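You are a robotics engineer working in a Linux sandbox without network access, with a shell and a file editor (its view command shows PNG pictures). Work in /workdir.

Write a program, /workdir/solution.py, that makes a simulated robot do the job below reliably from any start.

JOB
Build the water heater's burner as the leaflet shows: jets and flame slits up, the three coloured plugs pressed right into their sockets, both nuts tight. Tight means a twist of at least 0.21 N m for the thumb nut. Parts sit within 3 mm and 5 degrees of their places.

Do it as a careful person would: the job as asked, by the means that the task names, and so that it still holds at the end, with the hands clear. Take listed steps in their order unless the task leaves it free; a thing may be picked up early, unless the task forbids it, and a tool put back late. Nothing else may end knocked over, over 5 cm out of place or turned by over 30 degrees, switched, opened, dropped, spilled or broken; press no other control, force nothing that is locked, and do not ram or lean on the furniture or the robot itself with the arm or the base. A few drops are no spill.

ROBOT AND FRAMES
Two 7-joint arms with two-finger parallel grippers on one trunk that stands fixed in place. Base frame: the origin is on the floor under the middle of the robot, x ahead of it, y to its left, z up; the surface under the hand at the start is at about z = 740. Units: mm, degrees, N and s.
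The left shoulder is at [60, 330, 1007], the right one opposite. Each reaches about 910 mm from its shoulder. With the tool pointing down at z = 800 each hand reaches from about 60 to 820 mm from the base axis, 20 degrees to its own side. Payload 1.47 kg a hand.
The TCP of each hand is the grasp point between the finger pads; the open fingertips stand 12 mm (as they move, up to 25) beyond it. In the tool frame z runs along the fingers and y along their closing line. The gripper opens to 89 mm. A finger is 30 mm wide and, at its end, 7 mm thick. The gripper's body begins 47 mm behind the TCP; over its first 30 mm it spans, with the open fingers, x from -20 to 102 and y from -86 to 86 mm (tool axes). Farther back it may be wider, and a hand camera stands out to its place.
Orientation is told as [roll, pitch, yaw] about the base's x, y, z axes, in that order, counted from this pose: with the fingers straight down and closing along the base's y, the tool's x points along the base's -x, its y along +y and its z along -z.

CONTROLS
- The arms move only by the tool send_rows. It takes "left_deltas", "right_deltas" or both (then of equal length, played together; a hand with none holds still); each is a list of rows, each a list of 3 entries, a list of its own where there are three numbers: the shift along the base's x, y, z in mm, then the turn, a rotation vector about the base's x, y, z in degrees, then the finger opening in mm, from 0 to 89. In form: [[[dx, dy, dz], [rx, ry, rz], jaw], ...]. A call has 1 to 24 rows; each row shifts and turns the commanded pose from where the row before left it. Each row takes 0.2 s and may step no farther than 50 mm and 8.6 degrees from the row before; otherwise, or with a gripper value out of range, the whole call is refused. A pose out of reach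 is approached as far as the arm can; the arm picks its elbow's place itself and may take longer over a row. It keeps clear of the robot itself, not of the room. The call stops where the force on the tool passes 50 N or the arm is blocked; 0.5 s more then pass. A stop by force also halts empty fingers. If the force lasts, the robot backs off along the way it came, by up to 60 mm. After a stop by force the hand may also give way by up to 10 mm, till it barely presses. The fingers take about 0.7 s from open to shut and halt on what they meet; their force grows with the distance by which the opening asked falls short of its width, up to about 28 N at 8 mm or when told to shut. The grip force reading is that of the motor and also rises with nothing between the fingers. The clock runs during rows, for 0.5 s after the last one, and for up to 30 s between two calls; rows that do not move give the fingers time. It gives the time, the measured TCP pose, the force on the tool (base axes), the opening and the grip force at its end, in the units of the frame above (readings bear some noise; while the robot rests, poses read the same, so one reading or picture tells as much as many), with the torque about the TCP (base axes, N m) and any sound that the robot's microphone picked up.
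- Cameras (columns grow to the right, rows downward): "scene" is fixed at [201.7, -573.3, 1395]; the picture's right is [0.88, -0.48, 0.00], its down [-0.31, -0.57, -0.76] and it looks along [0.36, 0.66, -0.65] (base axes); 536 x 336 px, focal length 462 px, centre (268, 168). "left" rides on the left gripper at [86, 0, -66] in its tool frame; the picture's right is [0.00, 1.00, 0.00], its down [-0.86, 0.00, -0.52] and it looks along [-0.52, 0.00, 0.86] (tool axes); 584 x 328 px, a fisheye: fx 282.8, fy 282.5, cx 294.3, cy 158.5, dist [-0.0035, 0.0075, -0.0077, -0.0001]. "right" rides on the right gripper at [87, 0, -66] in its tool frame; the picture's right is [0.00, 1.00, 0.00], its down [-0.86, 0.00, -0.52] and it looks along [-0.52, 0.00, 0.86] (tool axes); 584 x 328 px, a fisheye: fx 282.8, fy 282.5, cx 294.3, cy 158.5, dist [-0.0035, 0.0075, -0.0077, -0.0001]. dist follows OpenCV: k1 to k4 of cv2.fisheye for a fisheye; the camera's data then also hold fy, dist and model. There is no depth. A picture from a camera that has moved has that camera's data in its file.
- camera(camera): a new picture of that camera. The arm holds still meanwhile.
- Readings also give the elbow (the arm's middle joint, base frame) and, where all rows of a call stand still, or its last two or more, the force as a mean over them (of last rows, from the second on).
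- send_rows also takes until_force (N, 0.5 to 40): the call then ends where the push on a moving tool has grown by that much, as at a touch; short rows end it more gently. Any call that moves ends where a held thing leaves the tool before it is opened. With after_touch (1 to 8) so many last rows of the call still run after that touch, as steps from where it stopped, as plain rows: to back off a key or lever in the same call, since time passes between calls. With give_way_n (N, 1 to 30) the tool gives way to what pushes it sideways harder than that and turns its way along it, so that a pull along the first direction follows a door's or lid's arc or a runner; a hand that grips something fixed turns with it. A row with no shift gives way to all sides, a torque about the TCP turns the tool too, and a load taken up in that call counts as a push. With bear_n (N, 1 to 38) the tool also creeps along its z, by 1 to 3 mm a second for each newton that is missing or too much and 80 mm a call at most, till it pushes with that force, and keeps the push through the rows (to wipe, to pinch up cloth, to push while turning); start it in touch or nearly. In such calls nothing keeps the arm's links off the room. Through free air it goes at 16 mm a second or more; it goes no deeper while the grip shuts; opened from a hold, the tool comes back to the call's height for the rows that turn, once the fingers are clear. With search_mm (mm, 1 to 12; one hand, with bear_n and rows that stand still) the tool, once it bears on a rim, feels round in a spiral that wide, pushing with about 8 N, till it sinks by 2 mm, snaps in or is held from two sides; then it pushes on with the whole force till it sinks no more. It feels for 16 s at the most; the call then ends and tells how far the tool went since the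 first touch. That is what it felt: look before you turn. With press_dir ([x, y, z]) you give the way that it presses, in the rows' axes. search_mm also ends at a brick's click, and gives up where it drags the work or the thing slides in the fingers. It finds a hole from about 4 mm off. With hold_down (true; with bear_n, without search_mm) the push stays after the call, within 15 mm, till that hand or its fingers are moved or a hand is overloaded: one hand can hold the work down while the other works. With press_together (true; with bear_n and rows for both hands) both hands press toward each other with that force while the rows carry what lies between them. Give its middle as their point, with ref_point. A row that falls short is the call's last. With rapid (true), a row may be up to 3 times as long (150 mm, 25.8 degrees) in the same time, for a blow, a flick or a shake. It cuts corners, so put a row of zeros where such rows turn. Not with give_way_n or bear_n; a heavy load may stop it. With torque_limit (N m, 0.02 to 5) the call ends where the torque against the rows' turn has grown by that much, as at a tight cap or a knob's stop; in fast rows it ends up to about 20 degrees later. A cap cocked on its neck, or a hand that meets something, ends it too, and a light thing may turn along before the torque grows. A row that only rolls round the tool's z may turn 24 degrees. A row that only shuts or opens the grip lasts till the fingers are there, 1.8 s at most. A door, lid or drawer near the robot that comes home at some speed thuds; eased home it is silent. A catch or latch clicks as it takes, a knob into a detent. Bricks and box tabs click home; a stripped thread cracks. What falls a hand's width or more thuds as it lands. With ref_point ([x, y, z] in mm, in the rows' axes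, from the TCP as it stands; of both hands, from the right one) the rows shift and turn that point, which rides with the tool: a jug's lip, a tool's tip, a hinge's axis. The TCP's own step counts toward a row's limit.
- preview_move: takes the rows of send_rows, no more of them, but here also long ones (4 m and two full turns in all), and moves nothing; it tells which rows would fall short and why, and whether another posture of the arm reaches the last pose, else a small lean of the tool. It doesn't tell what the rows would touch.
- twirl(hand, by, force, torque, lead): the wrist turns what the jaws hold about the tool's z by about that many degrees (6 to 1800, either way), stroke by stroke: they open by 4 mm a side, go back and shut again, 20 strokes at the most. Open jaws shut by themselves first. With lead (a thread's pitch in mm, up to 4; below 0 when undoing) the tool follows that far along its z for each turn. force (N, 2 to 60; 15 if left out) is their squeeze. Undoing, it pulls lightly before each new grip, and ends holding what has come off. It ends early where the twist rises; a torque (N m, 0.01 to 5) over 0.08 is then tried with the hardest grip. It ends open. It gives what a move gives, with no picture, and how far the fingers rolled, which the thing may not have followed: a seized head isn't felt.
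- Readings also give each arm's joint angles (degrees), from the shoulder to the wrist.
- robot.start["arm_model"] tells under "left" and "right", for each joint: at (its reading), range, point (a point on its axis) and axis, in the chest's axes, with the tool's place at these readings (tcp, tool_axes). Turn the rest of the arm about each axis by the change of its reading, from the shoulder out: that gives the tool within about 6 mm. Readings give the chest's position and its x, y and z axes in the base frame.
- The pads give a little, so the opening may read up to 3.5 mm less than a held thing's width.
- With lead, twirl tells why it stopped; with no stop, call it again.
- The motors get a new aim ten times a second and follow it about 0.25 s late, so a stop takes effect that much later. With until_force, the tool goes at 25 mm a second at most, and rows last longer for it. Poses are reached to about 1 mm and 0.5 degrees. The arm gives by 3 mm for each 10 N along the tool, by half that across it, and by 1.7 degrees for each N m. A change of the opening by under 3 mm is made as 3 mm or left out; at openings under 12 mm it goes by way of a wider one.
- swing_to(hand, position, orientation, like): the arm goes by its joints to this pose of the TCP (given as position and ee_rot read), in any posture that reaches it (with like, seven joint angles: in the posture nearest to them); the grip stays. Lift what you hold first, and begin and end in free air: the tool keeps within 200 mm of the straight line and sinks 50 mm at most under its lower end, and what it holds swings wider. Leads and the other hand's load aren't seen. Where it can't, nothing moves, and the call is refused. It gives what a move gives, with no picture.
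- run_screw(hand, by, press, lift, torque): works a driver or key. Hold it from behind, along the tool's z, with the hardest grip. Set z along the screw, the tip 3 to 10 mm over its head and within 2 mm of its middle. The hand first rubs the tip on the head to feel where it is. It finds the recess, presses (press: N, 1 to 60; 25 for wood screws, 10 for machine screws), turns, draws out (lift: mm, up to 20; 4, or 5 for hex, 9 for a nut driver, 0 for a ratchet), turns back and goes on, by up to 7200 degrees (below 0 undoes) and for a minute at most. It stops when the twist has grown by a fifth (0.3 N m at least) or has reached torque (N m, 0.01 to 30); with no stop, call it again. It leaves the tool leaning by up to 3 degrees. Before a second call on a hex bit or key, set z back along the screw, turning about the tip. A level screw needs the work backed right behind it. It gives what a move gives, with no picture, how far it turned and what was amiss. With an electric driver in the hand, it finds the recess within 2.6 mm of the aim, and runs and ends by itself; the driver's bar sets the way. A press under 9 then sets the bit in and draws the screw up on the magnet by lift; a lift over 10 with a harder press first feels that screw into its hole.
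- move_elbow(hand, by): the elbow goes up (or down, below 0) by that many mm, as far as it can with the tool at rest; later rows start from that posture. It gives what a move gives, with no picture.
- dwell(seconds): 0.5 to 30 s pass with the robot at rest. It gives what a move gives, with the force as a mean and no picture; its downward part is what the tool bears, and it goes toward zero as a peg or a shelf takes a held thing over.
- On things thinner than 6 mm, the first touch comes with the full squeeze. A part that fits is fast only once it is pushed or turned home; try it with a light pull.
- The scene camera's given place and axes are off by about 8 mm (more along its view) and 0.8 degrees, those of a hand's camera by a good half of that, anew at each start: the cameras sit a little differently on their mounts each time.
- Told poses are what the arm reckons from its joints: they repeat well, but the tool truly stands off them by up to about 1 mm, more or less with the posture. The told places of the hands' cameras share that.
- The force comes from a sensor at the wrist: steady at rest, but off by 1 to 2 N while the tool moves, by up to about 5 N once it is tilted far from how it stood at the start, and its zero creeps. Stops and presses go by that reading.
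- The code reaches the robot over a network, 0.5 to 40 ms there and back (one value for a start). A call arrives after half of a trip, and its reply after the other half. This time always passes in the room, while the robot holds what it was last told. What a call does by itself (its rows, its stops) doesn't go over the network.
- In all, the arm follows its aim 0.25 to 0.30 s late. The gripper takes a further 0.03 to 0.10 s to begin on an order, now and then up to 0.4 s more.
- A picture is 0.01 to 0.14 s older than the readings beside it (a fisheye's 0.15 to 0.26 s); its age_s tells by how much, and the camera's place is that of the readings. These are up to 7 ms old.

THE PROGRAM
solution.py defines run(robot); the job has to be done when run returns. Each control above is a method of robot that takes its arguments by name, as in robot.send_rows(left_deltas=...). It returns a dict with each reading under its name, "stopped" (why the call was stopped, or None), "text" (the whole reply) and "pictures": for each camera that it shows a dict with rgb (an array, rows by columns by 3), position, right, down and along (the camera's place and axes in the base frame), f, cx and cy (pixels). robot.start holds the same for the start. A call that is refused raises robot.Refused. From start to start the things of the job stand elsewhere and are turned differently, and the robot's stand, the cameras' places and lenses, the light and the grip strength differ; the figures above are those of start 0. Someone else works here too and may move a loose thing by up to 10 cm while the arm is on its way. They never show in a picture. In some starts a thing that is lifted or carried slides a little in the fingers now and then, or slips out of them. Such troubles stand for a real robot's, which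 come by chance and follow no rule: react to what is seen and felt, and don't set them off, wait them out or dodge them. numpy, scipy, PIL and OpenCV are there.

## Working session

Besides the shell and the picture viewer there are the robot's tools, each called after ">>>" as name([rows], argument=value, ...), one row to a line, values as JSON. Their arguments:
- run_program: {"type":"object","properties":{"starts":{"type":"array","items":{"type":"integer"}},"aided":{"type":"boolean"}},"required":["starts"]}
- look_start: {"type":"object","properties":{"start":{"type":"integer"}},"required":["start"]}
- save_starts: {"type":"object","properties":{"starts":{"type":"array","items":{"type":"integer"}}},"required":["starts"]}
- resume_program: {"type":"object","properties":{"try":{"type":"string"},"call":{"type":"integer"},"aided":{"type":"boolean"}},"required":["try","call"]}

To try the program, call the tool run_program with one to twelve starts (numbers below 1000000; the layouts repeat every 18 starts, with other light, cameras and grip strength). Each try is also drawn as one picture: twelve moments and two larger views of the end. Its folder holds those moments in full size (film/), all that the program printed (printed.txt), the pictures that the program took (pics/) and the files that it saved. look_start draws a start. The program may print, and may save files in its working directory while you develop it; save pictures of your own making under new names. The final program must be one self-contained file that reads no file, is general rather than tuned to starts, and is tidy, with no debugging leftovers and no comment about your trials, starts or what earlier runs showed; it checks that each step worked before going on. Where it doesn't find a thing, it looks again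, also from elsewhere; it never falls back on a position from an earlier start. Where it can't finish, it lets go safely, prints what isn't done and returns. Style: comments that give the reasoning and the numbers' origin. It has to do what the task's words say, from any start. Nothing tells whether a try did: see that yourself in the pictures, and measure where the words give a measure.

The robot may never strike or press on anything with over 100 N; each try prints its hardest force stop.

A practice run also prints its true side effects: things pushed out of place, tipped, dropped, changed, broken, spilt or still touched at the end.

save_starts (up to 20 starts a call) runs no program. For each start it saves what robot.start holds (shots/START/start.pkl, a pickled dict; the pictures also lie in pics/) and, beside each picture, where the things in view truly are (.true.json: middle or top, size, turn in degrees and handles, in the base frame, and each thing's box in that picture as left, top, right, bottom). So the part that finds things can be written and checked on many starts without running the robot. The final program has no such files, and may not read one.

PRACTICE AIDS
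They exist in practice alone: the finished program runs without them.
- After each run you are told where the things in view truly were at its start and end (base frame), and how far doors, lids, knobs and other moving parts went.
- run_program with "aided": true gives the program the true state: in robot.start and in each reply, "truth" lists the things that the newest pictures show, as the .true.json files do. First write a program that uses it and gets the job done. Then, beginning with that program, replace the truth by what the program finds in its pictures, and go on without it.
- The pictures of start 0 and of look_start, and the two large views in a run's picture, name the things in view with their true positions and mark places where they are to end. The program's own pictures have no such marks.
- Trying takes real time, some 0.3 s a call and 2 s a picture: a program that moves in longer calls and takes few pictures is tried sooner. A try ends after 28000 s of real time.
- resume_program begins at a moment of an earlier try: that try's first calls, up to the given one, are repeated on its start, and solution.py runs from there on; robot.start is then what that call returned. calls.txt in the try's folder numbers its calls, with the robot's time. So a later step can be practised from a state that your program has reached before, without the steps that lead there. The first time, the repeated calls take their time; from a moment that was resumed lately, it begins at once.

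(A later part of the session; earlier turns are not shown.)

```bash
cd /workdir && cat src/a_geom.py src/b_parts.py src/f_arm.py
```

```text
"""Builds the water heater's burner: jet manifold, three plugs, six bars, clamp strap and two thumb nuts.

The hand cameras survey the table, and each thing is found by fitting its shape to the edges in their
pictures. For each part a hand and a grasp are chosen that suit both where it lies and where it goes. It is
found again from close by, checked in the fingers, aimed with part and frame in one picture, and lowered
by feel. A step counts as done once the part is seen in its place, heard to snap home or felt to come tight.
After any mishap the hands are cleared, the table is surveyed anew, and the step is tried again.
"""

import contextlib
import copy
import itertools
import operator

import cv2
import numpy as np
from scipy.ndimage import map_coordinates
from scipy.optimize import approx_fprime, least_squares
from scipy.spatial import ConvexHull
from scipy.spatial.transform import Rotation
from scipy.stats import qmc

# ---------------------------------------------------------------------------------------------
# Poses. A pose is a 4 x 4 matrix; lengths are in mm, angles in degrees.
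# ---------------------------------------------------------------------------------------------

TABLE = 740.0  # height of the work top, from the task
UP = np.array([0.0, 0.0, 1.0])
DOWN = np.diag([-1.0, 1.0, -1.0, 1.0])  # the tool at zero roll, pitch and yaw


def turn(axis, angle):
    """The pose (or stack of poses) of a turn about x, y or z (0, 1, 2)."""
    angle = np.radians(angle)
    i, j = (axis + 1) % 3, (axis + 2) % 3
    pose = np.tile(np.eye(4), np.shape(angle) + (1, 1))
    pose[..., i, i] = pose[..., j, j] = np.cos(angle)
    pose[..., j, i], pose[..., i, j] = np.sin(angle), -np.sin(angle)
    return pose


def shift(x=0.0, y=0.0, z=0.0):
    pose = np.eye(4)
    pose[:3, 3] = x, y, z
    return pose


def nudge(six):
    """The pose of a shift and a rotation vector."""
    pose = shift(*six[:3])
    pose[:3, :3] = Rotation.from_rotvec(six[3:], degrees=True).as_matrix()
    return pose


def rotvec(pose):
    return Rotation.from_matrix(pose[:3, :3]).as_rotvec(degrees=True)


def inv(pose):
    return np.linalg.inv(pose)


def apply(pose, points):
    return np.asarray(points, float) @ pose[:3, :3].T + pose[:3, 3]


def norm(vectors):
    return np.linalg.norm(vectors, axis=-1)


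def heading(vector):
    return np.degrees(np.arctan2(vector[1], vector[0]))


def gap(a, b):
    """Distance and angle between two poses."""
    return norm(a[:3, 3] - b[:3, 3]), norm(rotvec(inv(a) @ b))


# ---------------------------------------------------------------------------------------------
# Shapes: unions of convex solids, with sample points along their edges.
# ---------------------------------------------------------------------------------------------


def box(xs, ys, zs):
    return np.array(list(itertools.product(xs, ys, zs)), float)


def circle(x, y, z, radius, sides=20):
    a = np.arange(sides) * 2 * np.pi / sides
    return np.c_[x + radius * np.cos(a), y + radius * np.sin(a), np.full(sides, z)]


def hole(x, y, z, radius):
    return circle(x, y, z, radius, 12), UP


def rod(x, y, z0, z1, r0, r1=None):
    """An upright cylinder or cone."""
    return np.r_[circle(x, y, z0, r0), circle(x, y, z1, r1 or r0)]


class Shape:
    """Solids are corner lists; marks are closed outlines on faces, each with the way that its face looks."""

    def __init__(self, solids, marks=(), step=3.0):
        self.solids = solids
        planes, edges = [], []
        for index, corners in enumerate(solids):
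            hull = ConvexHull(corners)
            planes.append(np.unique(hull.equations.round(5) + 0.0, axis=0))
            for face, others in enumerate(hull.neighbors):
                for k, other in enumerate(others):
                    n1, n2 = hull.equations[[face, other], :3]
                    if face < other and n1 @ n2 < 0.999:
                        a, b = corners[np.delete(hull.simplices[face], k)]
                        edges.append((a, b, n1, n2, n1 @ n2 < 0.8, index))
        for outline, normal in marks:
            edges += [(a, b, normal, normal, True, -1) for a, b in zip(outline, np.roll(outline, 1, 0))]
        self.planes = np.concatenate(planes)
        self.first = np.cumsum([0] + [len(p) for p in planes[:-1]])
        rows = []
        for a, b, n1, n2, sharp, index in edges:
            count = max(1, round(norm(b - a) / step))
            rows += [np.r_[a + (b - a) * (i + 0.5) / count, (b - a) / norm(b - a), n1, n2, sharp, index,
                           norm(b - a) / count] for i in range(count)]
        rows = np.array(rows)
        # Where two solids join there is no edge to be seen.
        rows = rows[((self.outside(rows[:, :3]) < 0.05).sum(1) < 2) | (rows[:, 13] < 0)]
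        self.points, self.tangents, self.n1, self.n2 = (rows[:, i:i + 3] for i in (0, 3, 6, 9))
        self.sharp, self.solid, self.lengths = rows[:, 12] > 0, rows[:, 13].astype(int), rows[:, 14]
        self.corners = np.concatenate(solids)
        self.middle = (self.corners.min(0) + self.corners.max(0)) / 2
        self.first_corner = np.cumsum([0] + [len(corners) for corners in solids[:-1]])
        normals = self.planes[:, :3].round(1) * np.sign(self.planes[:, :3] @ [0.9, 0.31, 0.1])[:, None]
        self.axes = np.unique(normals + 0.0, axis=0)

    def foot(self, pose):
        """The height of the lowest point at a pose."""
        return apply(pose, self.corners)[:, 2].min()

    def outside(self, points):
        """About how far each point is outside each solid; inside, that is below zero."""
        return np.maximum.reduceat(points @ self.planes[:, :3].T + self.planes[:, 3], self.first, 1)

    def hides(self, points, eye):
        """Which of the points the shape hides from the eye (all in the shape's own axes)."""
        height = points @ self.planes[:, :3].T + self.planes[:, 3]
        rate = (eye - points) @ self.planes[:, :3].T + 1e-9
        at = -height / rate
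        enter = np.maximum.reduceat(np.where(rate < 0, at, 0), self.first, 1)
        leave = np.minimum.reduceat(np.where(rate > 0, at, 1), self.first, 1)
        return (np.maximum(enter, 0) < np.minimum(leave, 1)).any(1)

    def shown(self, eye):
        """Indices of the edge samples that the eye sees: outlines and sharp creases."""
        one = np.sum((eye - self.points) * self.n1, 1) > 0
        two = np.sum((eye - self.points) * self.n2, 1) > 0
        seen = np.flatnonzero((one != two) | (one & two & self.sharp))
        lifted = self.points[seen] + 0.2 * (self.n1[seen] + self.n2[seen])
        return seen[~self.hides(lifted, eye)]


# ---------------------------------------------------------------------------------------------
# The parts, as measured in close pictures. Each has its origin in the middle of its underside.
# ---------------------------------------------------------------------------------------------

SLOTS = (-75, -45, -15, 15, 45, 75)  # along the frame's x, from the white socket's side
SOCKETS = {"white": (-40, 3.9), "blue": (0, 5.2), "red": (40, 3.6)}  # x and the hole's radius
SOCKET_Y, SOCKET_TOP = -79.0, 51.8
STUD_X, STUD_TOP, POST_TOP = 112.8, 106.4, 86.7
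FLOOR, SLOT_BOTTOM = 3.2, 31.6


def frame_shape():
    solids = [box((-125.1, 125.1), (-58.6, 58.6), (0, FLOOR)), box((-55.6, 55.6), (-94, -58.9), (0, 33.6))]
    cuts = [-97.7] + [x + side * 6.4 for x in SLOTS for side in (-1, 1)] + [97.7]
    for s in (-1, 1):
        wall, comb = (s * 55.6, s * 58.9), (s * 38.4, s * 41.7)
        solids += [np.r_[box((-97.7, 97.7), wall, (FLOOR, 42.9)), box((-97.7, 97.7), (s * 57.2, wall[1]), (48.1,))],
                   box((-97.7, 97.7), comb, (FLOOR, SLOT_BOTTOM)),
                   box((s * 105.4, s * 120.9), (-11.6, 11.6), (FLOOR, POST_TOP)),
                   rod(s * STUD_X, 0, POST_TOP, STUD_TOP, 3),
                   box((s * 95.6, s * 97.5), (-9.5, 9.5), (FLOOR, 15.6))]
        solids += [box((s * 72, s * 97.5), (t * 9.5, t * 11.4), (FLOOR, 15.6)) for t in (-1, 1)]
        for a, b in zip(cuts[::2], cuts[1::2]):  # the combs' teeth, chamfered toward the slots
            tip = a + 2.8 * (a > -97), b - 2.8 * (b < 97)
            solids.append(np.r_[box((a, b), comb, (SLOT_BOTTOM, 46.6)), box(tip, comb, (52.1,))])
    solids += [rod(x, SOCKET_Y, 33.6, SOCKET_TOP, 10.7) for x, _ in SOCKETS.values()]
    return Shape(solids, [hole(x, SOCKET_Y, SOCKET_TOP, bore) for x, bore in SOCKETS.values()], 4.0)


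def plug_shape(pin, root, point):
    """A plug's origin is where its body meets its pin; z runs toward the long tip."""
    shape = Shape([rod(0, 0, -PIN, 0, pin), np.r_[rod(0, 0, 0, 20.5, BODY), circle(0, 0, SHOULDER, 4.9)],
                   rod(0, 0, SHOULDER, 45.3, root, point)], step=2.0)
    if point < 1.5:  # a thin, shiny wire shows its highlights rather than its edges
        shape.lengths[shape.solid == 2] *= 0.25
    return shape


PIN, BODY, SHOULDER = 14.5, 7.5, 23.2  # a plug's pin's length, and its body's radius and length
FRAME = frame_shape()
MANIFOLD = Shape([box((-94.8, 94.8), (-8.9, 8.9), (0, 18))] + [rod(x, 0, 18, 26.2, 3.9, 1.3) for x in SLOTS])
BAR = Shape([np.r_[box((-54.7, 54.7), (-5.9, 5.9), (6, 54.6)), box((-50.2, 50.2), (-5.9, 5.9), (0,))]])
# Each side of a bar bears a bead like a Y that opens toward the slits: it tells which way up a fallen bar is.
BEAD = np.array([(1, 0, 5), (1, 0, 28.4), (30, 0, 41.8), (48, 0, 43.2), (48, 0, 45.2), (30, 0, 43.8), (0.1, 0, 30.2)])
BEADED_BAR = Shape(BAR.solids, [(np.r_[BEAD, BEAD[::-1] * (-1, 1, 1)] + (0, 5.9 * s, 0), np.array([0, s, 0]))
                                for s in (-1, 1)])
STRAP = Shape([box((-125, 125), (-11, 11), (0, 8.7))], [hole(s * STUD_X, 0, 8.7, 3.5) for s in (-1, 1)])
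NUT = Shape([rod(0, 0, 4.2, 14, 13.9), rod(0, 0, 0, 4.2, 7)], [hole(0, 0, 14, 2.9), (circle(0, 0, 0, 3.4, 12), -UP)])
PLUGS = {"white": plug_shape(3.8, 1.1, 1.1), "blue": plug_shape(4.8, 3.4, 4.6), "red": plug_shape(3.1, 2.9, 2.0)}
# A leaflet is a board that leans back from its foot; a stand fills the space behind it.
BOARD = Shape([np.r_[box((-210.5, 210.5), (0, 2), (1,)), box((-210.5, 210.5), (150, 152), (267,))]], step=8.0)
LEAFLET = Shape([np.r_[BOARD.corners, box((-210.5, 210.5), (195,), (0,))]], step=100.0)


def fingertip(opening):
    """How far the fingers end beyond the TCP: they swing on links 55 mm long."""
    return np.sqrt(55 ** 2 - ((opening - 19) / 2) ** 2) - 29.7


def finger_solids(opening, grow=0.0):
    """In tool axes, for each finger: its pad, its thicker back, its heel, and the knuckle that drives it."""
    tip, half = fingertip(opening), opening / 2
    outlines = ((15, ((half - grow, tip), (half + 7, tip), (half + 7, tip - 45), (half - grow, tip - 45))),
                (15, ((half + 3, tip - 14), (half + 13, tip - 14), (half + 13, tip - 75), (half + 3, tip - 75))),
                (12, ((half + 13, tip - 43), (half + 26, tip - 56), (half + 26, tip - 75), (half + 13, tip - 75))),
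                (7, ((half + 26, tip - 56), (51 + 0.78 * half, -37 - 0.72 * half), (52, -90), (half, tip - 75))))
    return [np.array([(x * (wide + grow), s * (y + grow * (y > half)), z + grow) for y, z in outline for x in (-1, 1)])
            for s in (-1, 1) for wide, outline in outlines]


# Straight stretches of the outline that the open fingers show to their own camera, in tool axes.
FINGER_OUTLINE = np.concatenate([np.linspace(a, b, 12) * (1, s, 1) for s in (-1, 1) for a, b in (
    ((12, 55.0, -20), (12, 55.0, -2)), ((12, 48.5, 13.1), (12, 53.0, 13.1)),
    ((10, 45.4, 11.8), (-12, 45.4, 11.8)), ((-16, 45.4, 8), (-16, 45.4, -20)))])


# ---------------------------------------------------------------------------------------------
# The arms.
# ---------------------------------------------------------------------------------------------

# The links at zero joint angles, as robot.start["arm_model"] gives them.
UPPER, FORE, WRIST = np.array([[52.5, 0, 293], [-77.5, 0, 342.5], [-76, 0, 247]])
OPEN = 89.0
SIDES = (1, -1)  # left and right, as the sign of y


class Mishap(Exception):
    """A try at a step has gone wrong."""


def shoulder(side):
    return np.array([60.0, 330.0 * side, 1007.0])


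def posture(tool, side):
    """The easiest posture that reaches a pose, as (strain, last joint's angle, wrist, elbow), or None.

    The last joint's angle is tried in steps; the other six follow from it in closed form."""
    q7 = np.arange(-168, 169, 2.0)
    r6 = (tool @ turn(2, -q7 - 180))[:, :3, :3]
    wrist = tool[:3, 3] - r6 @ WRIST
    reach = np.einsum("nji,nj->ni", r6, wrist - shoulder(side))
    length, apart = norm(reach), norm(wrist - shoulder(-side))
    bend = (length ** 2 - UPPER @ UPPER - FORE @ FORE) / (2 * norm(UPPER) * norm(FORE))
    q4 = np.degrees(np.arccos(np.clip(bend, -1, 1))) + heading(UPPER[::-2]) - heading(FORE[::-2])
    span = turn(1, -q4)[:, :3, :3] @ UPPER + FORE
    sine = -reach[:, 1] / span[:, 0]
    q5 = np.degrees(np.arcsin(np.clip(sine, -1, 1)))
    q6 = np.degrees(np.arctan2(span[:, 0] * np.cos(np.radians(q5)), span[:, 2])
                    - np.arctan2(reach[:, 0], reach[:, 2]))
    q6 = (q6 + 140) % 360 - 140
    r4 = r6 @ (turn(1, -q6) @ turn(2, -q5))[:, :3, :3]
    swivel = np.degrees(np.arcsin(r4[:, 2, 1]))
    # The arm is straight at 649 mm; the wrist is singular at q6 = 0; the last joint ends at 175; within
    # 250 mm of the other shoulder the wrist meets the other arm. The strain rises steeply toward these.
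    good = ((length < 648) & (length > 250) & (abs(sine) < 1) & (q6 > 12) & (q6 < 165) & (abs(swivel) < 35)
            & (apart > 250))
    comfort = (swivel / 15) ** 2 + (q5 / 80) ** 2
    strain = (comfort + np.interp(length, (600, 640, 648), (0, 2, 12)) + np.interp(q6, (12, 16, 30), (8, 1.4, 0))
              + np.interp(abs(q7), (140, 156, 166), (0, 1.6, 12)) + np.interp(apart, (250, 290, 330), (12, 2, 0)))
    best = np.argmin(np.where(good, comfort + length / 20, np.inf))
    if not good[best] or abs(q7[best]) > 166:
        return None
    return strain[best], q7[best], wrist[best], wrist[best] - r4[best] @ FORE


def lean_and_yaw(tool):
    """An orientation as a yaw about the vertical, followed by the least lean (a rotation vector)."""
    axis = np.cross([0, 0, -1.0], tool[:3, 2])
    lean = axis / (norm(axis) + 1e-12) * heading([-tool[2, 2], norm(axis)])
    return lean, heading((nudge(np.r_[0, 0, 0, -lean]) @ tool @ DOWN)[:3, 0])


def line(start, goal, side, step=40.0):
    """Poses along a straight line, in steps that fit into rows.

    The last joint cannot pass the yaw at which the camera points to the shoulder, so a wide
    turn goes the way round that avoids it."""
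    (lean0, yaw0), (lean1, yaw1) = lean_and_yaw(start), lean_and_yaw(goal)
    sweep = (yaw1 - yaw0 + 180) % 360 - 180
    if abs(sweep) > 12:
        bearing0, bearing1 = (heading(apply(t, [0, 0, -WRIST[2]]) - shoulder(side)) for t in (start, goal))
        sweep = bearing1 + (yaw1 - bearing1) % 360 - bearing0 - (yaw0 - bearing0) % 360
    way = goal[:3, 3] - start[:3, 3]
    count = max(1, int(np.ceil(max(norm(way) / step, (norm(lean1 - lean0) + abs(sweep)) / 7))))
    return [nudge(np.r_[start[:3, 3] + t * way, lean0 + t * (lean1 - lean0)]) @ turn(2, yaw0 + t * sweep) @ DOWN
            for t in np.arange(1, count + 1) / count]


class Arm:
    def __init__(self, robot, name):
        self.robot, self.name, self.side = robot, name, 1 if name == "left" else -1
        self.camera = Camera()
        self.jaw = OPEN
        self.held = self.taken = None  # the part in the fingers, in tool axes: as last seen and as taken
        self.heard = ""
        self.read(robot.start)
        self.unloaded = self.force  # the force reading in free air

    def read(self, reply):
        self.tool = shift(*reply[self.name + "_position"])
        self.tool[:3, :3] = Rotation.from_euler("xyz", reply[self.name + "_ee_rot"], degrees=True).as_matrix()
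        self.tool = self.tool @ DOWN
        self.force = np.array(reply[self.name + "_ft_force"], float)
        self.width = reply[self.name + "_grip_width"]
        self.joints = np.array(reply[self.name + "_joint angles"], float)
        self.stopped = reply["stopped"] or ("out of reach" if "out of reach" in reply["text"] else None)
        self.heard += "".join(line for line in reply["text"].split("\n") if line.startswith("heard"))

    def call(self, control, **arguments):
        """Runs one of the robot's moves and takes its readings."""
        try:
            reply = control(**arguments)
        except self.robot.Refused as refusal:
            raise Mishap(f"a move was refused ({refusal})") from refusal
        self.read(reply)
        return reply

    def follow(self, poses, **options):
        """Sends rows through the poses. They count from the measured pose, so no error adds up."""
        for first in range(0, len(poses), 24):
            batch = poses[first:first + 24]
            rows = [[(b[:3, 3] - a[:3, 3]).tolist(), rotvec(b @ inv(a)).tolist(), float(self.jaw)]
                    for a, b in zip([self.tool] + batch, batch)]
            self.call(self.robot.send_rows, **{self.name + "_deltas": rows}, **options)
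            if self.stopped:
                break
        return not self.stopped

    def go(self, goal, step=40.0, **options):
        return self.follow(line(self.tool, goal, self.side, step), **options)

    def rest(self, rows=2, **options):
        return self.follow([self.tool] * rows, **options)

    def settle(self, goal):
        """Gets closer to a pose than one move does. The arm ignores steps under a millimetre, so each
        correction goes by way of a point 3 mm higher; half of each error is chance and is left alone."""
        for _ in range(5):
            error = (self.tool - goal)[:2, 3]
            if norm(error) < 0.35:
                break
            self.follow([shift(*error * min(0.5, 0.4 / norm(error)), z) @ goal for z in (3, 1.5, 0)])

    def press(self, newtons, lowest=TABLE):
        """Pushes straight down with a force, but not on past a height, and gives way to what pushes sideways.
        With no force it takes a push back, so that the arm does not spring when the fingers let go."""
        for _ in range(8):
            excess = self.force - self.unloaded - [0, 0, newtons]
            if norm(excess) < 3 or self.tool[2, 3] < lowest:
                break
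            # The arm gives by 0.3 mm a newton along the tool and by half of that across; the pads add to it.
            way = 0.18 * (excess + self.tool[:3, 2] * (self.tool[:3, 2] @ excess))
            self.follow([shift(*share * way) @ self.tool for share in (1 / 3, 2 / 3, 1, 1)])

    def push_to_snap(self, lowest):
        """Pushes harder and harder till a snap is heard; a push fit may take up to 30 N. A plug that leans
        binds in its fit, so the harder pushes end with a wiggle of a few degrees."""
        for newtons, wiggle in ((14, 0), (22, 1.5), (30, 2.5)):
            self.press(newtons, lowest)
            if wiggle and "snap" not in self.heard:
                self.follow([shift(*spot) @ self.tool for spot in (*circle(0, 0, 0, wiggle, 8), (0, 0, 0))])
            if "snap" in self.heard:
                break

    def roll_to(self, angle):
        """Turns the last joint to an angle; the left arm's counts the other way round."""
        sweep = self.side * (self.joints[6] - angle)
        self.follow([self.tool @ turn(2, a) for a in np.linspace(0, sweep, int(abs(sweep) / 8) + 2)[1:]])

    def grip(self, opening):
        self.jaw = opening
        self.rest(3)

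    def unwind(self, goal):
        """Move by move the shoulder's first and third joints wind against each other, toward their ends.
        This swings the arm to a pose near its shoulder, in the plain posture that it has there."""
        plain = [-self.side * float(heading(goal[:3, 3] - shoulder(self.side))), -35, 0, 127, 0, 89, 0]
        if abs(self.joints - plain)[[0, 2]].max() > 30 or max(gap(self.tool, goal)) > 6:
            angles = Rotation.from_matrix((goal @ DOWN)[:3, :3]).as_euler("xyz", degrees=True)
            self.call(self.robot.swing_to, hand=self.name, position=goal[:3, 3].tolist(),
                      orientation=angles.tolist(), like=plain)

    def twirl(self, by):
        """Turns a nut on its stud (M6, 1 mm a turn); returns by how much, and whether it came tight.
        The task asks for 0.21 N m; 0.3 leaves room for the error of the reading. Undoing takes more."""
        force, torque = (20, 0.3) if by > 0 else (60, 1.0)
        reply = self.call(self.robot.twirl, hand=self.name, by=by, force=force, torque=torque, lead=float(np.sign(by)))
        return abs(reply["fingers rolled"]), "rose to the torque" in reply["text"]

    def look(self):
        self.rest(1)  # a picture is up to 0.26 s old, so the hand has to be still for that long
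        self.unloaded = self.force
        picture = self.robot.camera(camera=self.name)["pictures"][self.name]
        return View(picture, self.camera, self.tool, self.width)
```

```bash
cd /workdir && grep -n -i -E "trial|start |starts|earlier run|tried|runs? (show|gave)|practice|aided" solution.py
```

```text
7:After any mishap the hands are cleared, the table is surveyed anew, and the step is tried again.
585:    tried = []
594:            tried.append((belief, Thing(kind.shape, pose, kind)))
596:    for belief, thing in sorted(tried, key=lambda entry: -entry[0]):
716:    """The best of many fits, each of which starts a little off the best so far."""
865:    The last joint's angle is tried in steps; the other six follow from it in closed form."""
935:        self.heard += "".join(line for line in reply["text"].split("\n") if line.startswith("heard"))
1052:            tried = np.r_[axes, thing.shape.axes @ own, crossed[norm(crossed) > 0.05]]
1053:            tried /= norm(tried)[:, None]
1054:            a, b, first = ends @ tried.T, corners @ tried.T, thing.shape.first_corner
1251:    tried = ((cost(side, grasp, pose @ grasp.tool), side, grasp, pose)
1253:    return sorted((option for option in tried if option[0] < np.inf), key=COST)
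1280:        tried = ((own + cost(tool, side, way), side, tool) for own, tool in tools for side in SIDES)
1281:        least, side, tool = min(tried, key=COST)
1346:    """Poses from start to goal: up, across and down, as low as is roomy. Where the far reach or a
1400:# Where a part is tried, from its aim: a hole takes it from about 0.6 mm off, so the places are 1.1 mm apart.
1401:# The errors of camera and arm add up to 3 mm at the most. The aim itself is tried again before each ring.
1607:            # it lies right below where it was lost, and less often where it has been tried for in vain.
```

```bash
cd /workdir && cp solution.py /tmp/final_056.py && rm -rf /tmp/src_056 && cp -r src /tmp/src_056 && md5sum solution.py
```

```text
7825fb37a3f86698f38c89e8cd4b017c  solution.py
```

>>> run_program(starts=[3035,3036,3037,3038,3039,3040,3041,3042,3043,3044])

```text
start 3035: the program ran to its end; ended at 1635 s after 870 calls; force stops 0; side effects: none; picture: runs/056_start3035/film.png
truly, at the start (base frame, mm): burner frame middle [456.0, -40.0, 794.0], turned -28.0 degrees; jet manifold middle [641.0, 19.0, 753.0], turned -88.0 degrees; burner bar middle [538.0, 186.0, 775.0], turned -90.0 degrees; burner bar middle [538.0, 152.0, 775.0], turned -90.0 degrees; burner bar middle [537.0, 118.0, 775.0], turned -90.0 degrees; burner bar middle [517.0, -217.0, 775.0], turned -63.0 degrees; burner bar middle [532.0, -247.0, 775.0], turned -63.0 degrees; burner bar middle [547.0, -277.0, 775.0], turned -63.0 degrees; clamp strap middle [741.0, -50.0, 756.0], turned -90.0 degrees; thumb nut middle [498.0, 243.0, 747.0], turned 126.0 degrees; thumb nut middle [566.0, 257.0, 747.0], turned 50.0 degrees; pilot nozzle middle [691.0, -130.0, 747.0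], turned -43.0 degrees; spark plug middle [655.0, -175.0, 747.0], turned 137.0 degrees; flame probe middle [741.0, -254.0, 747.0], turned -67.0 degrees; filter housing middle [503.0, -400.0, 793.0], turned 90.0 degrees; slotted block middle [532.0, -247.0, 751.0], turned -63.0 degrees
truly, at the end (base frame, mm): burner frame middle [456.0, -40.0, 794.0], turned -28.0 degrees; jet manifold middle [463.0, -25.0, 757.0], turned -28.0 degrees; burner bar middle [451.0, -17.0, 799.0], turned 152.0 degrees; burner bar middle [424.0, -4.0, 799.0], turned 152.0 degrees; burner bar middle [397.0, 10.0, 799.0], turned -28.0 degrees; burner bar middle [477.0, -32.0, 799.0], turned -28.0 degrees; burner bar middle [503.0, -46.0, 799.0], turned -28.0 degrees; burner bar middle [530.0, -60.0, 799.0], turned -28.0 degrees; clamp strap middle [463.0, -24.0, 832.0], turned -28.0 degrees; thumb nut middle [364.0, 28.0, 843.0], turned -22.0 degrees; thumb nut middle [564.0, -77.0, 843.0], turned -99.0 degrees; pilot nozzle middle [427.0, -94.0, 807.0], turned -55.0 degrees; spark plug middle [392.0, -76.0, 807.0], turned -31.0 degrees; flame probe middle [462.0, -113.0, 807.0], turned 134.0 degrees; cruet handle middle [543.0, 475.0, 826.0], turned 90.0 degrees; cruet stand middle [398.0, 475.0, 756.0], turned -90.0 degrees
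white plug: the fingers met something on their way down
The burner is built.

start 3036: the program ran to its end; ended at 1384 s after 758 calls; force stops 0; side effects: none; picture: runs/056_start3036/film.png
truly, at the start (base frame, mm): burner frame middle [555.0, 50.0, 794.0], turned -90.0 degrees; jet manifold middle [682.0, 54.0, 753.0], turned -89.0 degrees; burner bar middle [539.0, 297.0, 775.0], turned -101.0 degrees; burner bar middle [532.0, 263.0, 775.0], turned -101.0 degrees; burner bar middle [526.0, 230.0, 775.0], turned -101.0 degrees; burner bar middle [527.0, -116.0, 775.0], turned -96.0 degrees; burner bar middle [523.0, -150.0, 775.0], turned -96.0 degrees; burner bar middle [520.0, -184.0, 775.0], turned -96.0 degrees; clamp strap middle [739.0, 72.0, 756.0], turned -88.0 degrees; thumb nut middle [710.0, 290.0, 747.0], turned -73.0 degrees; thumb nut middle [637.0, 264.0, 747.0], turned 80.0 degrees; pilot nozzle middle [384.0, -27.0, 747.0], turned -46.0 degrees; spark plug middle [757.0, -92.0, 748.0], turned 159.0 degrees; flame probe middle [714.0, -210.0, 747.0], turned 31.0 degrees; slotted block middle [523.0, -150.0, 751.0], turned -96.0 degrees; slotted block middle [532.0, 263.0, 751.0], turned -101.0 degrees
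truly, at the end (base frame, mm): burner frame middle [555.0, 50.0, 794.0], turned -90.0 degrees; jet manifold middle [572.0, 50.0, 757.0], turned 90.0 degrees; burner bar middle [572.0, -25.0, 799.0], turned -90.0 degrees; burner bar middle [572.0, 5.0, 799.0], turned -90.0 degrees; burner bar middle [572.0, 35.0, 799.0], turned -90.0 degrees; burner bar middle [572.0, 125.0, 799.0], turned -90.0 degrees; burner bar middle [572.0, 95.0, 799.0], turned -90.0 degrees; burner bar middle [572.0, 66.0, 799.0], turned -90.0 degrees; clamp strap middle [572.0, 50.0, 832.0], turned 90.0 degrees; thumb nut middle [572.0, -63.0, 843.0], turned -100.0 degrees; thumb nut middle [572.0, 163.0, 843.0], turned 136.0 degrees; pilot nozzle middle [493.0, 50.0, 807.0], turned 173.0 degrees; spark plug middle [493.0, 90.0, 807.0], turned 144.0 degrees; flame probe middle [493.0, 10.0, 807.0], turned -50.0 degrees; pepper pot middle [338.0, 415.0, 769.0], turned 90.0 degrees; cruet handle middle [543.0, 575.0, 826.0], turned 90.0 degrees
The burner is built.

start 3037: the program ran to its end; ended at 1462 s after 767 calls; force stops 0; side effects: none; picture: runs/056_start3037/film.png
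truly, at the start (base frame, mm): burner frame middle [571.0, -44.0, 794.0], turned -86.0 degrees; jet manifold middle [680.0, -50.0, 753.0], turned -90.0 degrees; burner bar middle [436.0, 208.0, 775.0], turned -102.0 degrees; burner bar middle [429.0, 174.0, 775.0], turned -102.0 degrees; burner bar middle [422.0, 141.0, 775.0], turned -102.0 degrees; burner bar middle [416.0, -143.0, 775.0], turned -88.0 degrees; burner bar middle [417.0, -177.0, 775.0], turned -88.0 degrees; burner bar middle [418.0, -211.0, 775.0], turned -88.0 degrees; clamp strap middle [743.0, -5.0, 756.0], turned -85.0 degrees; thumb nut middle [700.0, 178.0, 747.0], turned 115.0 degrees; thumb nut middle [561.0, 138.0, 747.0], turned 67.0 degrees; pilot nozzle middle [684.0, -254.0, 747.0], turned -90.0 degrees; spark plug middle [764.0, -320.0, 747.0], turned 56.0 degrees; flame probe middle [741.0, -213.0, 747.0], turned 34.0 degrees; slotted block middle [417.0, -177.0, 751.0], turned -88.0 degrees; slotted block middle [429.0, 174.0, 751.0], turned -102.0 degrees
truly, at the end (base frame, mm): burner frame middle [570.0, -44.0, 794.0], turned -87.0 degrees; jet manifold middle [587.0, -43.0, 757.0], turned 93.0 degrees; burner bar middle [590.0, -88.0, 799.0], turned -87.0 degrees; burner bar middle [586.0, -28.0, 799.0], turned -87.0 degrees; burner bar middle [583.0, 32.0, 799.0], turned -87.0 degrees; burner bar middle [585.0, 2.0, 799.0], turned 93.0 degrees; burner bar middle [588.0, -58.0, 799.0], turned -87.0 degrees; burner bar middle [592.0, -118.0, 799.0], turned -87.0 degrees; clamp strap middle [588.0, -43.0, 832.0], turned -86.0 degrees; thumb nut middle [594.0, -156.0, 843.0], turned 42.0 degrees; thumb nut middle [581.0, 70.0, 843.0], turned 178.0 degrees; pilot nozzle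 middle [509.0, -47.0, 807.0], turned -131.0 degrees; spark plug middle [507.0, -7.0, 807.0], turned 167.0 degrees; flame probe middle [511.0, -87.0, 807.0], turned 143.0 degrees; cruet handle middle [543.0, 475.0, 826.0], turned 90.0 degrees; cruet stand middle [398.0, 475.0, 756.0], turned -90.0 degrees
The burner is built.

start 3038: the program ran to its end; ended at 1236 s after 640 calls; force stops 0; side effects: none; picture: runs/056_start3038/film.png
truly, at the start (base frame, mm): burner frame middle [555.0, -50.0, 794.0], turned -90.0 degrees; jet manifold middle [673.0, -50.0, 753.0], turned -94.0 degrees; burner bar middle [415.0, 188.0, 775.0], turned -105.0 degrees; burner bar middle [406.0, 156.0, 775.0], turned -105.0 degrees; burner bar middle [398.0, 123.0, 775.0], turned -105.0 degrees; burner bar middle [532.0, -262.0, 775.0], turned -74.0 degrees; burner bar middle [541.0, -295.0, 775.0], turned -74.0 degrees; burner bar middle [551.0, -328.0, 775.0], turned -74.0 degrees; clamp strap middle [741.0, 2.0, 756.0], turned -89.0 degrees; thumb nut middle [512.0, 204.0, 747.0], turned 85.0 degrees; thumb nut middle [602.0, 115.0, 747.0], turned 104.0 degrees; pilot nozzle middle [370.0, -54.0, 747.0], turned -122.0 degrees; spark plug middle [705.0, -239.0, 747.0], turned 61.0 degrees; flame probe middle [389.0, -276.0, 747.0], turned 125.0 degrees; filter housing middle [503.0, -400.0, 793.0], turned 90.0 degrees; filter housing middle [593.0, -400.0, 793.0], turned 90.0 degrees
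truly, at the end (base frame, mm): burner frame middle [554.0, -51.0, 794.0], turned -90.0 degrees; jet manifold middle [572.0, -51.0, 757.0], turned 90.0 degrees; burner bar middle [572.0, -36.0, 799.0], turned -90.0 degrees; burner bar middle [572.0, -6.0, 799.0], turned 90.0 degrees; burner bar middle [572.0, 24.0, 799.0], turned -90.0 degrees; burner bar middle [572.0, -66.0, 799.0], turned -90.0 degrees; burner bar middle [572.0, -96.0, 799.0], turned -90.0 degrees; burner bar middle [572.0, -126.0, 799.0], turned -90.0 degrees; clamp strap middle [572.0, -51.0, 832.0], turned -90.0 degrees; thumb nut middle [572.0, -164.0, 843.0], turned -130.0 degrees; thumb nut middle [572.0, 62.0, 843.0], turned 83.0 degrees; pilot nozzle middle [493.0, -51.0, 808.0], turned -169.0 degrees; spark plug middle [493.0, -11.0, 808.0], turned 143.0 degrees; flame probe middle [493.0, -91.0, 807.0], turned 154.0 degrees; cruet handle middle [543.0, 475.0, 826.0], turned 90.0 degrees; cruet stand middle [398.0, 475.0, 756.0], turned -90.0 degrees
The burner is built.

start 3039: the program ran to its end; ended at 1681 s after 871 calls; force stops 0; side effects: none; picture: runs/056_start3039/film.png
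truly, at the start (base frame, mm): burner frame middle [555.0, 50.0, 794.0], turned -90.0 degrees; jet manifold middle [371.0, 39.0, 753.0], turned -104.0 degrees; burner bar middle [557.0, 293.0, 775.0], turned -81.0 degrees; burner bar middle [562.0, 259.0, 775.0], turned -81.0 degrees; burner bar middle [567.0, 225.0, 775.0], turned -81.0 degrees; burner bar middle [539.0, -121.0, 775.0], turned -87.0 degrees; burner bar middle [540.0, -155.0, 775.0], turned -87.0 degrees; burner bar middle [542.0, -189.0, 775.0], turned -87.0 degrees; clamp strap middle [740.0, 37.0, 756.0], turned -90.0 degrees; thumb nut middle [733.0, 214.0, 747.0], turned 128.0 degrees; thumb nut middle [674.0, 212.0, 747.0], turned -42.0 degrees; pilot nozzle middle [680.0, 94.0, 747.0], turned 25.0 degrees; spark plug middle [683.0, -102.0, 747.0], turned -46.0 degrees; flame probe middle [384.0, -219.0, 747.0], turned 41.0 degrees; filter housing middle [503.0, -300.0, 793.0], turned 90.0 degrees; slotted block middle [540.0, -155.0, 751.0], turned -87.0 degrees
truly, at the end (base frame, mm): burner frame middle [555.0, 50.0, 794.0], turned -90.0 degrees; jet manifold middle [572.0, 50.0, 757.0], turned -91.0 degrees; burner bar middle [572.0, -25.0, 799.0], turned -91.0 degrees; burner bar middle [572.0, 5.0, 799.0], turned -90.0 degrees; burner bar middle [573.0, 35.0, 799.0], turned -91.0 degrees; burner bar middle [573.0, 125.0, 799.0], turned 89.0 degrees; burner bar middle [573.0, 95.0, 799.0], turned 90.0 degrees; burner bar middle [572.0, 65.0, 799.0], turned -90.0 degrees; clamp strap middle [573.0, 49.0, 832.0], turned 90.0 degrees; thumb nut middle [572.0, -63.0, 843.0], turned -98.0 degrees; thumb nut middle [573.0, 163.0, 843.0], turned -114.0 degrees; pilot nozzle middle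 [494.0, 50.0, 807.0], turned -134.0 degrees; spark plug middle [494.0, 90.0, 807.0], turned 158.0 degrees; flame probe middle [493.0, 10.0, 807.0], turned 152.0 degrees; pepper pot middle [338.0, 415.0, 769.0], turned 90.0 degrees; cruet handle middle [543.0, 575.0, 826.0], turned 90.0 degrees
red plug: the hand was stopped on its way (stopped in row 12 (left hand): the held thing left the tool; the commanded pose is now the measured one)
thumb nut 2: the part did not come up (stopped in row 8 (left hand): the held thing left the tool; the commanded pose is now the measured one)
The burner is built.

start 3040: the program ran to its end; ended at 2643 s after 1331 calls; force stops 0; side effects: none; picture: runs/056_start3040/film.png
truly, at the start (base frame, mm): burner frame middle [555.0, -50.0, 794.0], turned -90.0 degrees; jet manifold middle [680.0, -45.0, 753.0], turned -99.0 degrees; burner bar middle [521.0, 178.0, 775.0], turned -95.0 degrees; burner bar middle [518.0, 144.0, 775.0], turned -95.0 degrees; burner bar middle [515.0, 111.0, 775.0], turned -95.0 degrees; burner bar middle [533.0, -224.0, 775.0], turned -90.0 degrees; burner bar middle [533.0, -258.0, 775.0], turned -90.0 degrees; burner bar middle [533.0, -292.0, 775.0], turned -90.0 degrees; clamp strap middle [758.0, -30.0, 756.0], turned -92.0 degrees; thumb nut middle [749.0, 129.0, 747.0], turned 80.0 degrees; thumb nut middle [696.0, 98.0, 747.0], turned 111.0 degrees; pilot nozzle middle [400.0, -277.0, 747.0], turned 84.0 degrees; spark plug middle [628.0, -325.0, 747.0], turned 122.0 degrees; flame probe middle [721.0, -214.0, 747.0], turned 102.0 degrees; slotted block middle [518.0, 144.0, 751.0], turned -95.0 degrees; vinegar bottle middle [448.0, 310.0, 793.0], turned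 -90.0 degrees
truly, at the end (base frame, mm): burner frame middle [554.0, -58.0, 794.0], turned -89.0 degrees; jet manifold middle [571.0, -57.0, 757.0], turned 91.0 degrees; burner bar middle [571.0, -42.0, 799.0], turned -89.0 degrees; burner bar middle [570.0, -13.0, 799.0], turned -89.0 degrees; burner bar middle [569.0, 17.0, 799.0], turned -89.0 degrees; burner bar middle [572.0, -72.0, 799.0], turned -89.0 degrees; burner bar middle [572.0, -102.0, 799.0], turned -89.0 degrees; burner bar middle [573.0, -132.0, 799.0], turned -89.0 degrees; clamp strap middle [571.0, -58.0, 832.0], turned -89.0 degrees; thumb nut middle [574.0, -170.0, 843.0], turned 6.0 degrees; thumb nut middle [569.0, 56.0, 843.0], turned -96.0 degrees; pilot nozzle middle [492.0, -59.0, 807.0], turned 157.0 degrees; spark plug middle [491.0, -19.0, 807.0], turned 104.0 degrees; flame probe middle [493.0, -99.0, 807.0], turned 149.0 degrees; cruet handle middle [543.0, 475.0, 826.0], turned 90.0 degrees; cruet stand middle [398.0, 475.0, 756.0], turned -90.0 degrees
bar 1: the hand was stopped on its way (stopped in row 5 (left hand): the held thing left the tool; the commanded pose is now the measured one)
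bar 1: there is no free way for the hand
bar 1: the part is not to be seen
bar 1: the part is not to be seen
bar 6: the part did not come up (stopped in row 10 (right hand): the held thing left the tool; the commanded pose is now the measured one)
The burner is built.

start 3041: the program ran to its end; ended at 1614 s after 902 calls; force stops 0; side effects: none; picture: runs/056_start3041/film.png
truly, at the start (base frame, mm): burner frame middle [506.0, -114.0, 794.0], turned -94.0 degrees; jet manifold middle [674.0, -83.0, 753.0], turned -94.0 degrees; burner bar middle [464.0, 122.0, 775.0], turned -68.0 degrees; burner bar middle [477.0, 90.0, 775.0], turned -68.0 degrees; burner bar middle [490.0, 59.0, 775.0], turned -68.0 degrees; burner bar middle [533.0, -274.0, 775.0], turned -90.0 degrees; burner bar middle [533.0, -308.0, 775.0], turned -90.0 degrees; burner bar middle [533.0, -342.0, 775.0], turned -90.0 degrees; clamp strap middle [729.0, -88.0, 756.0], turned -89.0 degrees; thumb nut middle [618.0, 138.0, 747.0], turned 123.0 degrees; thumb nut middle [646.0, 72.0, 747.0], turned 109.0 degrees; pilot nozzle middle [401.0, -332.0, 747.0], turned 154.0 degrees; spark plug middle [734.0, -292.0, 747.0], turned 154.0 degrees; flame probe middle [725.0, -383.0, 747.0], turned -110.0 degrees; filter housing middle [503.0, -450.0, 793.0], turned 90.0 degrees; slotted block middle [533.0, -308.0, 751.0], turned -90.0 degrees
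truly, at the end (base frame, mm): burner frame middle [503.0, -113.0, 794.0], turned -95.0 degrees; jet manifold middle [521.0, -114.0, 757.0], turned 85.0 degrees; burner bar middle [523.0, -99.0, 799.0], turned 85.0 degrees; burner bar middle [525.0, -70.0, 799.0], turned -95.0 degrees; burner bar middle [527.0, -40.0, 799.0], turned -95.0 degrees; burner bar middle [519.0, -129.0, 799.0], turned -95.0 degrees; burner bar middle [516.0, -159.0, 799.0], turned -95.0 degrees; burner bar middle [514.0, -189.0, 799.0], turned -95.0 degrees; clamp strap middle [521.0, -114.0, 832.0], turned -95.0 degrees; thumb nut middle [511.0, -227.0, 843.0], turned 130.0 degrees; thumb nut middle [531.0, -2.0, 843.0], turned -105.0 degrees; pilot nozzle middle [442.0, -107.0, 807.0], turned -165.0 degrees; spark plug middle [446.0, -67.0, 807.0], turned 117.0 degrees; flame probe middle [439.0, -147.0, 807.0], turned -141.0 degrees; cruet handle middle [543.0, 425.0, 826.0], turned 90.0 degrees; filter housing middle [503.0, -450.0, 793.0], turned 90.0 degrees
The burner is built.

start 3042: the program ran to its end; ended at 1877 s after 990 calls; force stops 0; side effects: none; picture: runs/056_start3042/film.png
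truly, at the start (base frame, mm): burner frame middle [482.0, -1.0, 794.0], turned 163.0 degrees; jet manifold middle [677.0, -31.0, 753.0], turned -87.0 degrees; burner bar middle [474.0, 246.0, 775.0], turned -86.0 degrees; burner bar middle [476.0, 212.0, 775.0], turned -86.0 degrees; burner bar middle [479.0, 179.0, 775.0], turned -86.0 degrees; burner bar middle [593.0, -170.0, 775.0], turned -94.0 degrees; burner bar middle [591.0, -204.0, 775.0], turned -94.0 degrees; burner bar middle [588.0, -238.0, 775.0], turned -94.0 degrees; clamp strap middle [791.0, 0.0, 756.0], turned -90.0 degrees; thumb nut middle [586.0, 187.0, 747.0], turned -3.0 degrees; thumb nut middle [685.0, 122.0, 747.0], turned -138.0 degrees; pilot nozzle middle [386.0, -179.0, 747.0], turned 122.0 degrees; spark plug middle [732.0, -26.0, 747.0], turned 60.0 degrees; flame probe middle [493.0, -178.0, 747.0], turned -73.0 degrees; vinegar bottle middle [498.0, 360.0, 793.0], turned -90.0 degrees; slotted block middle [476.0, 212.0, 751.0], turned -86.0 degrees
truly, at the end (base frame, mm): burner frame middle [481.0, 0.0, 794.0], turned 163.0 degrees; jet manifold middle [476.0, -18.0, 757.0], turned -17.0 degrees; burner bar middle [404.0, 5.0, 799.0], turned 163.0 degrees; burner bar middle [462.0, -13.0, 799.0], turned 163.0 degrees; burner bar middle [519.0, -31.0, 799.0], turned 163.0 degrees; burner bar middle [547.0, -39.0, 799.0], turned -17.0 degrees; burner bar middle [490.0, -22.0, 799.0], turned -17.0 degrees; burner bar middle [433.0, -4.0, 799.0], turned -17.0 degrees; clamp strap middle [476.0, -17.0, 832.0], turned 163.0 degrees; thumb nut middle [368.0, 16.0, 843.0], turned 88.0 degrees; thumb nut middle [584.0, -50.0, 843.0], turned 173.0 degrees; pilot nozzle middle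 [499.0, 58.0, 807.0], turned 145.0 degrees; spark plug middle [537.0, 46.0, 807.0], turned 145.0 degrees; flame probe middle [461.0, 70.0, 807.0], turned 89.0 degrees; pepper pot middle [388.0, 365.0, 769.0], turned 90.0 degrees; cruet stand middle [448.0, 525.0, 756.0], turned -90.0 degrees
clamp strap: the hand was stopped on its way (stopped in row 24 (left hand): the held thing left the tool; the commanded pose is now the measured one)
clamp strap: the part did not come up (stopped in row 6 (left hand): the held thing left the tool; the commanded pose is now the measured one)
thumb nut 1: the part did not come up (stopped in row 5 (left hand): the held thing left the tool; the commanded pose is now the measured one)
The burner is built.

start 3043: the program ran to its end; ended at 1618 s after 847 calls; force stops 0; side effects: none; picture: runs/056_start3043/film.png
truly, at the start (base frame, mm): burner frame middle [552.0, -51.0, 794.0], turned -109.0 degrees; jet manifold middle [743.0, -78.0, 753.0], turned 58.0 degrees; burner bar middle [540.0, 213.0, 775.0], turned -85.0 degrees; burner bar middle [543.0, 179.0, 775.0], turned -85.0 degrees; burner bar middle [546.0, 146.0, 775.0], turned -85.0 degrees; burner bar middle [633.0, -224.0, 775.0], turned -90.0 degrees; burner bar middle [633.0, -258.0, 775.0], turned -90.0 degrees; burner bar middle [633.0, -292.0, 775.0], turned -90.0 degrees; clamp strap middle [841.0, -50.0, 756.0], turned -90.0 degrees; thumb nut middle [657.0, 288.0, 747.0], turned 1.0 degrees; thumb nut middle [713.0, 58.0, 747.0], turned -78.0 degrees; pilot nozzle middle [823.0, -241.0, 747.0], turned 150.0 degrees; spark plug middle [713.0, -212.0, 747.0], turned 90.0 degrees; flame probe middle [514.0, -263.0, 747.0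], turned 146.0 degrees; slotted block middle [543.0, 179.0, 751.0], turned -85.0 degrees; pepper pot middle [438.0, 315.0, 769.0], turned 90.0 degrees
truly, at the end (base frame, mm): burner frame middle [552.0, -51.0, 794.0], turned -109.0 degrees; burner bar middle [574.0, -43.0, 799.0], turned -109.0 degrees; burner bar middle [583.0, -14.0, 799.0], turned -109.0 degrees; burner bar middle [593.0, 14.0, 799.0], turned -109.0 degrees; burner bar middle [564.0, -71.0, 799.0], turned 71.0 degrees; burner bar middle [554.0, -99.0, 799.0], turned -109.0 degrees; burner bar middle [545.0, -128.0, 799.0], turned -109.0 degrees; clamp strap middle [569.0, -58.0, 832.0], turned -109.0 degrees; thumb nut middle [532.0, -164.0, 843.0], turned -46.0 degrees; thumb nut middle [605.0, 50.0, 843.0], turned -148.0 degrees; pilot nozzle middle [494.0, -31.0, 807.0], turned 128.0 degrees; spark plug middle [507.0, 7.0, 807.0], turned -156.0 degrees; flame probe middle [481.0, -69.0, 807.0], turned -94.0 degrees; cruet stand middle [498.0, 475.0, 756.0], turned -90.0 degrees; pepper pot middle [438.0, 315.0, 769.0], turned 90.0 degrees; cruet handle middle [643.0, 475.0, 826.0], turned 90.0 degrees
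thumb nut 1: the part did not come up (stopped in row 8 (left hand): the held thing left the tool; the commanded pose is now the measured one)
The burner is built.

start 3044: the program ran to its end; ended at 1369 s after 707 calls; force stops 0; side effects: none; picture: runs/056_start3044/film.png
truly, at the start (base frame, mm): burner frame middle [485.0, -97.0, 794.0], turned -173.0 degrees; jet manifold middle [669.0, -28.0, 753.0], turned -101.0 degrees; burner bar middle [506.0, 125.0, 775.0], turned -86.0 degrees; burner bar middle [508.0, 91.0, 775.0], turned -86.0 degrees; burner bar middle [510.0, 57.0, 775.0], turned -86.0 degrees; burner bar middle [491.0, -244.0, 775.0], turned -69.0 degrees; burner bar middle [503.0, -276.0, 775.0], turned -69.0 degrees; burner bar middle [515.0, -308.0, 775.0], turned -69.0 degrees; clamp strap middle [792.0, -39.0, 756.0], turned -86.0 degrees; thumb nut middle [619.0, 119.0, 747.0], turned 140.0 degrees; thumb nut middle [608.0, 55.0, 747.0], turned -53.0 degrees; pilot nozzle middle [630.0, -321.0, 747.0], turned 72.0 degrees; spark plug middle [779.0, -276.0, 747.0], turned 175.0 degrees; flame probe middle [729.0, -169.0, 747.0], turned 118.0 degrees; slotted block middle [503.0, -276.0, 751.0], turned -69.0 degrees; filter housing middle [553.0, -400.0, 793.0], turned 90.0 degrees
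truly, at the end (base frame, mm): burner frame middle [484.0, -96.0, 794.0], turned -173.0 degrees; jet manifold middle [486.0, -113.0, 757.0], turned -172.0 degrees; burner bar middle [501.0, -111.0, 799.0], turned -173.0 degrees; burner bar middle [531.0, -107.0, 799.0], turned -173.0 degrees; burner bar middle [561.0, -104.0, 799.0], turned -172.0 degrees; burner bar middle [472.0, -115.0, 799.0], turned -172.0 degrees; burner bar middle [442.0, -119.0, 799.0], turned 7.0 degrees; burner bar middle [412.0, -123.0, 799.0], turned -172.0 degrees; clamp strap middle [486.0, -114.0, 832.0], turned -172.0 degrees; thumb nut middle [374.0, -128.0, 843.0], turned -15.0 degrees; thumb nut middle [598.0, -99.0, 843.0], turned -25.0 degrees; pilot nozzle middle [476.0, -35.0, 807.0], turned 130.0 degrees; spark plug middle [516.0, -30.0, 807.0], turned 59.0 degrees; flame probe middle [437.0, -40.0, 807.0], turned 110.0 degrees; cruet stand middle [448.0, 475.0, 756.0], turned -90.0 degrees; cruet handle middle [593.0, 475.0, 826.0], turned 90.0 degrees
jet manifold: the fingers met something on their way down
The burner is built.
```

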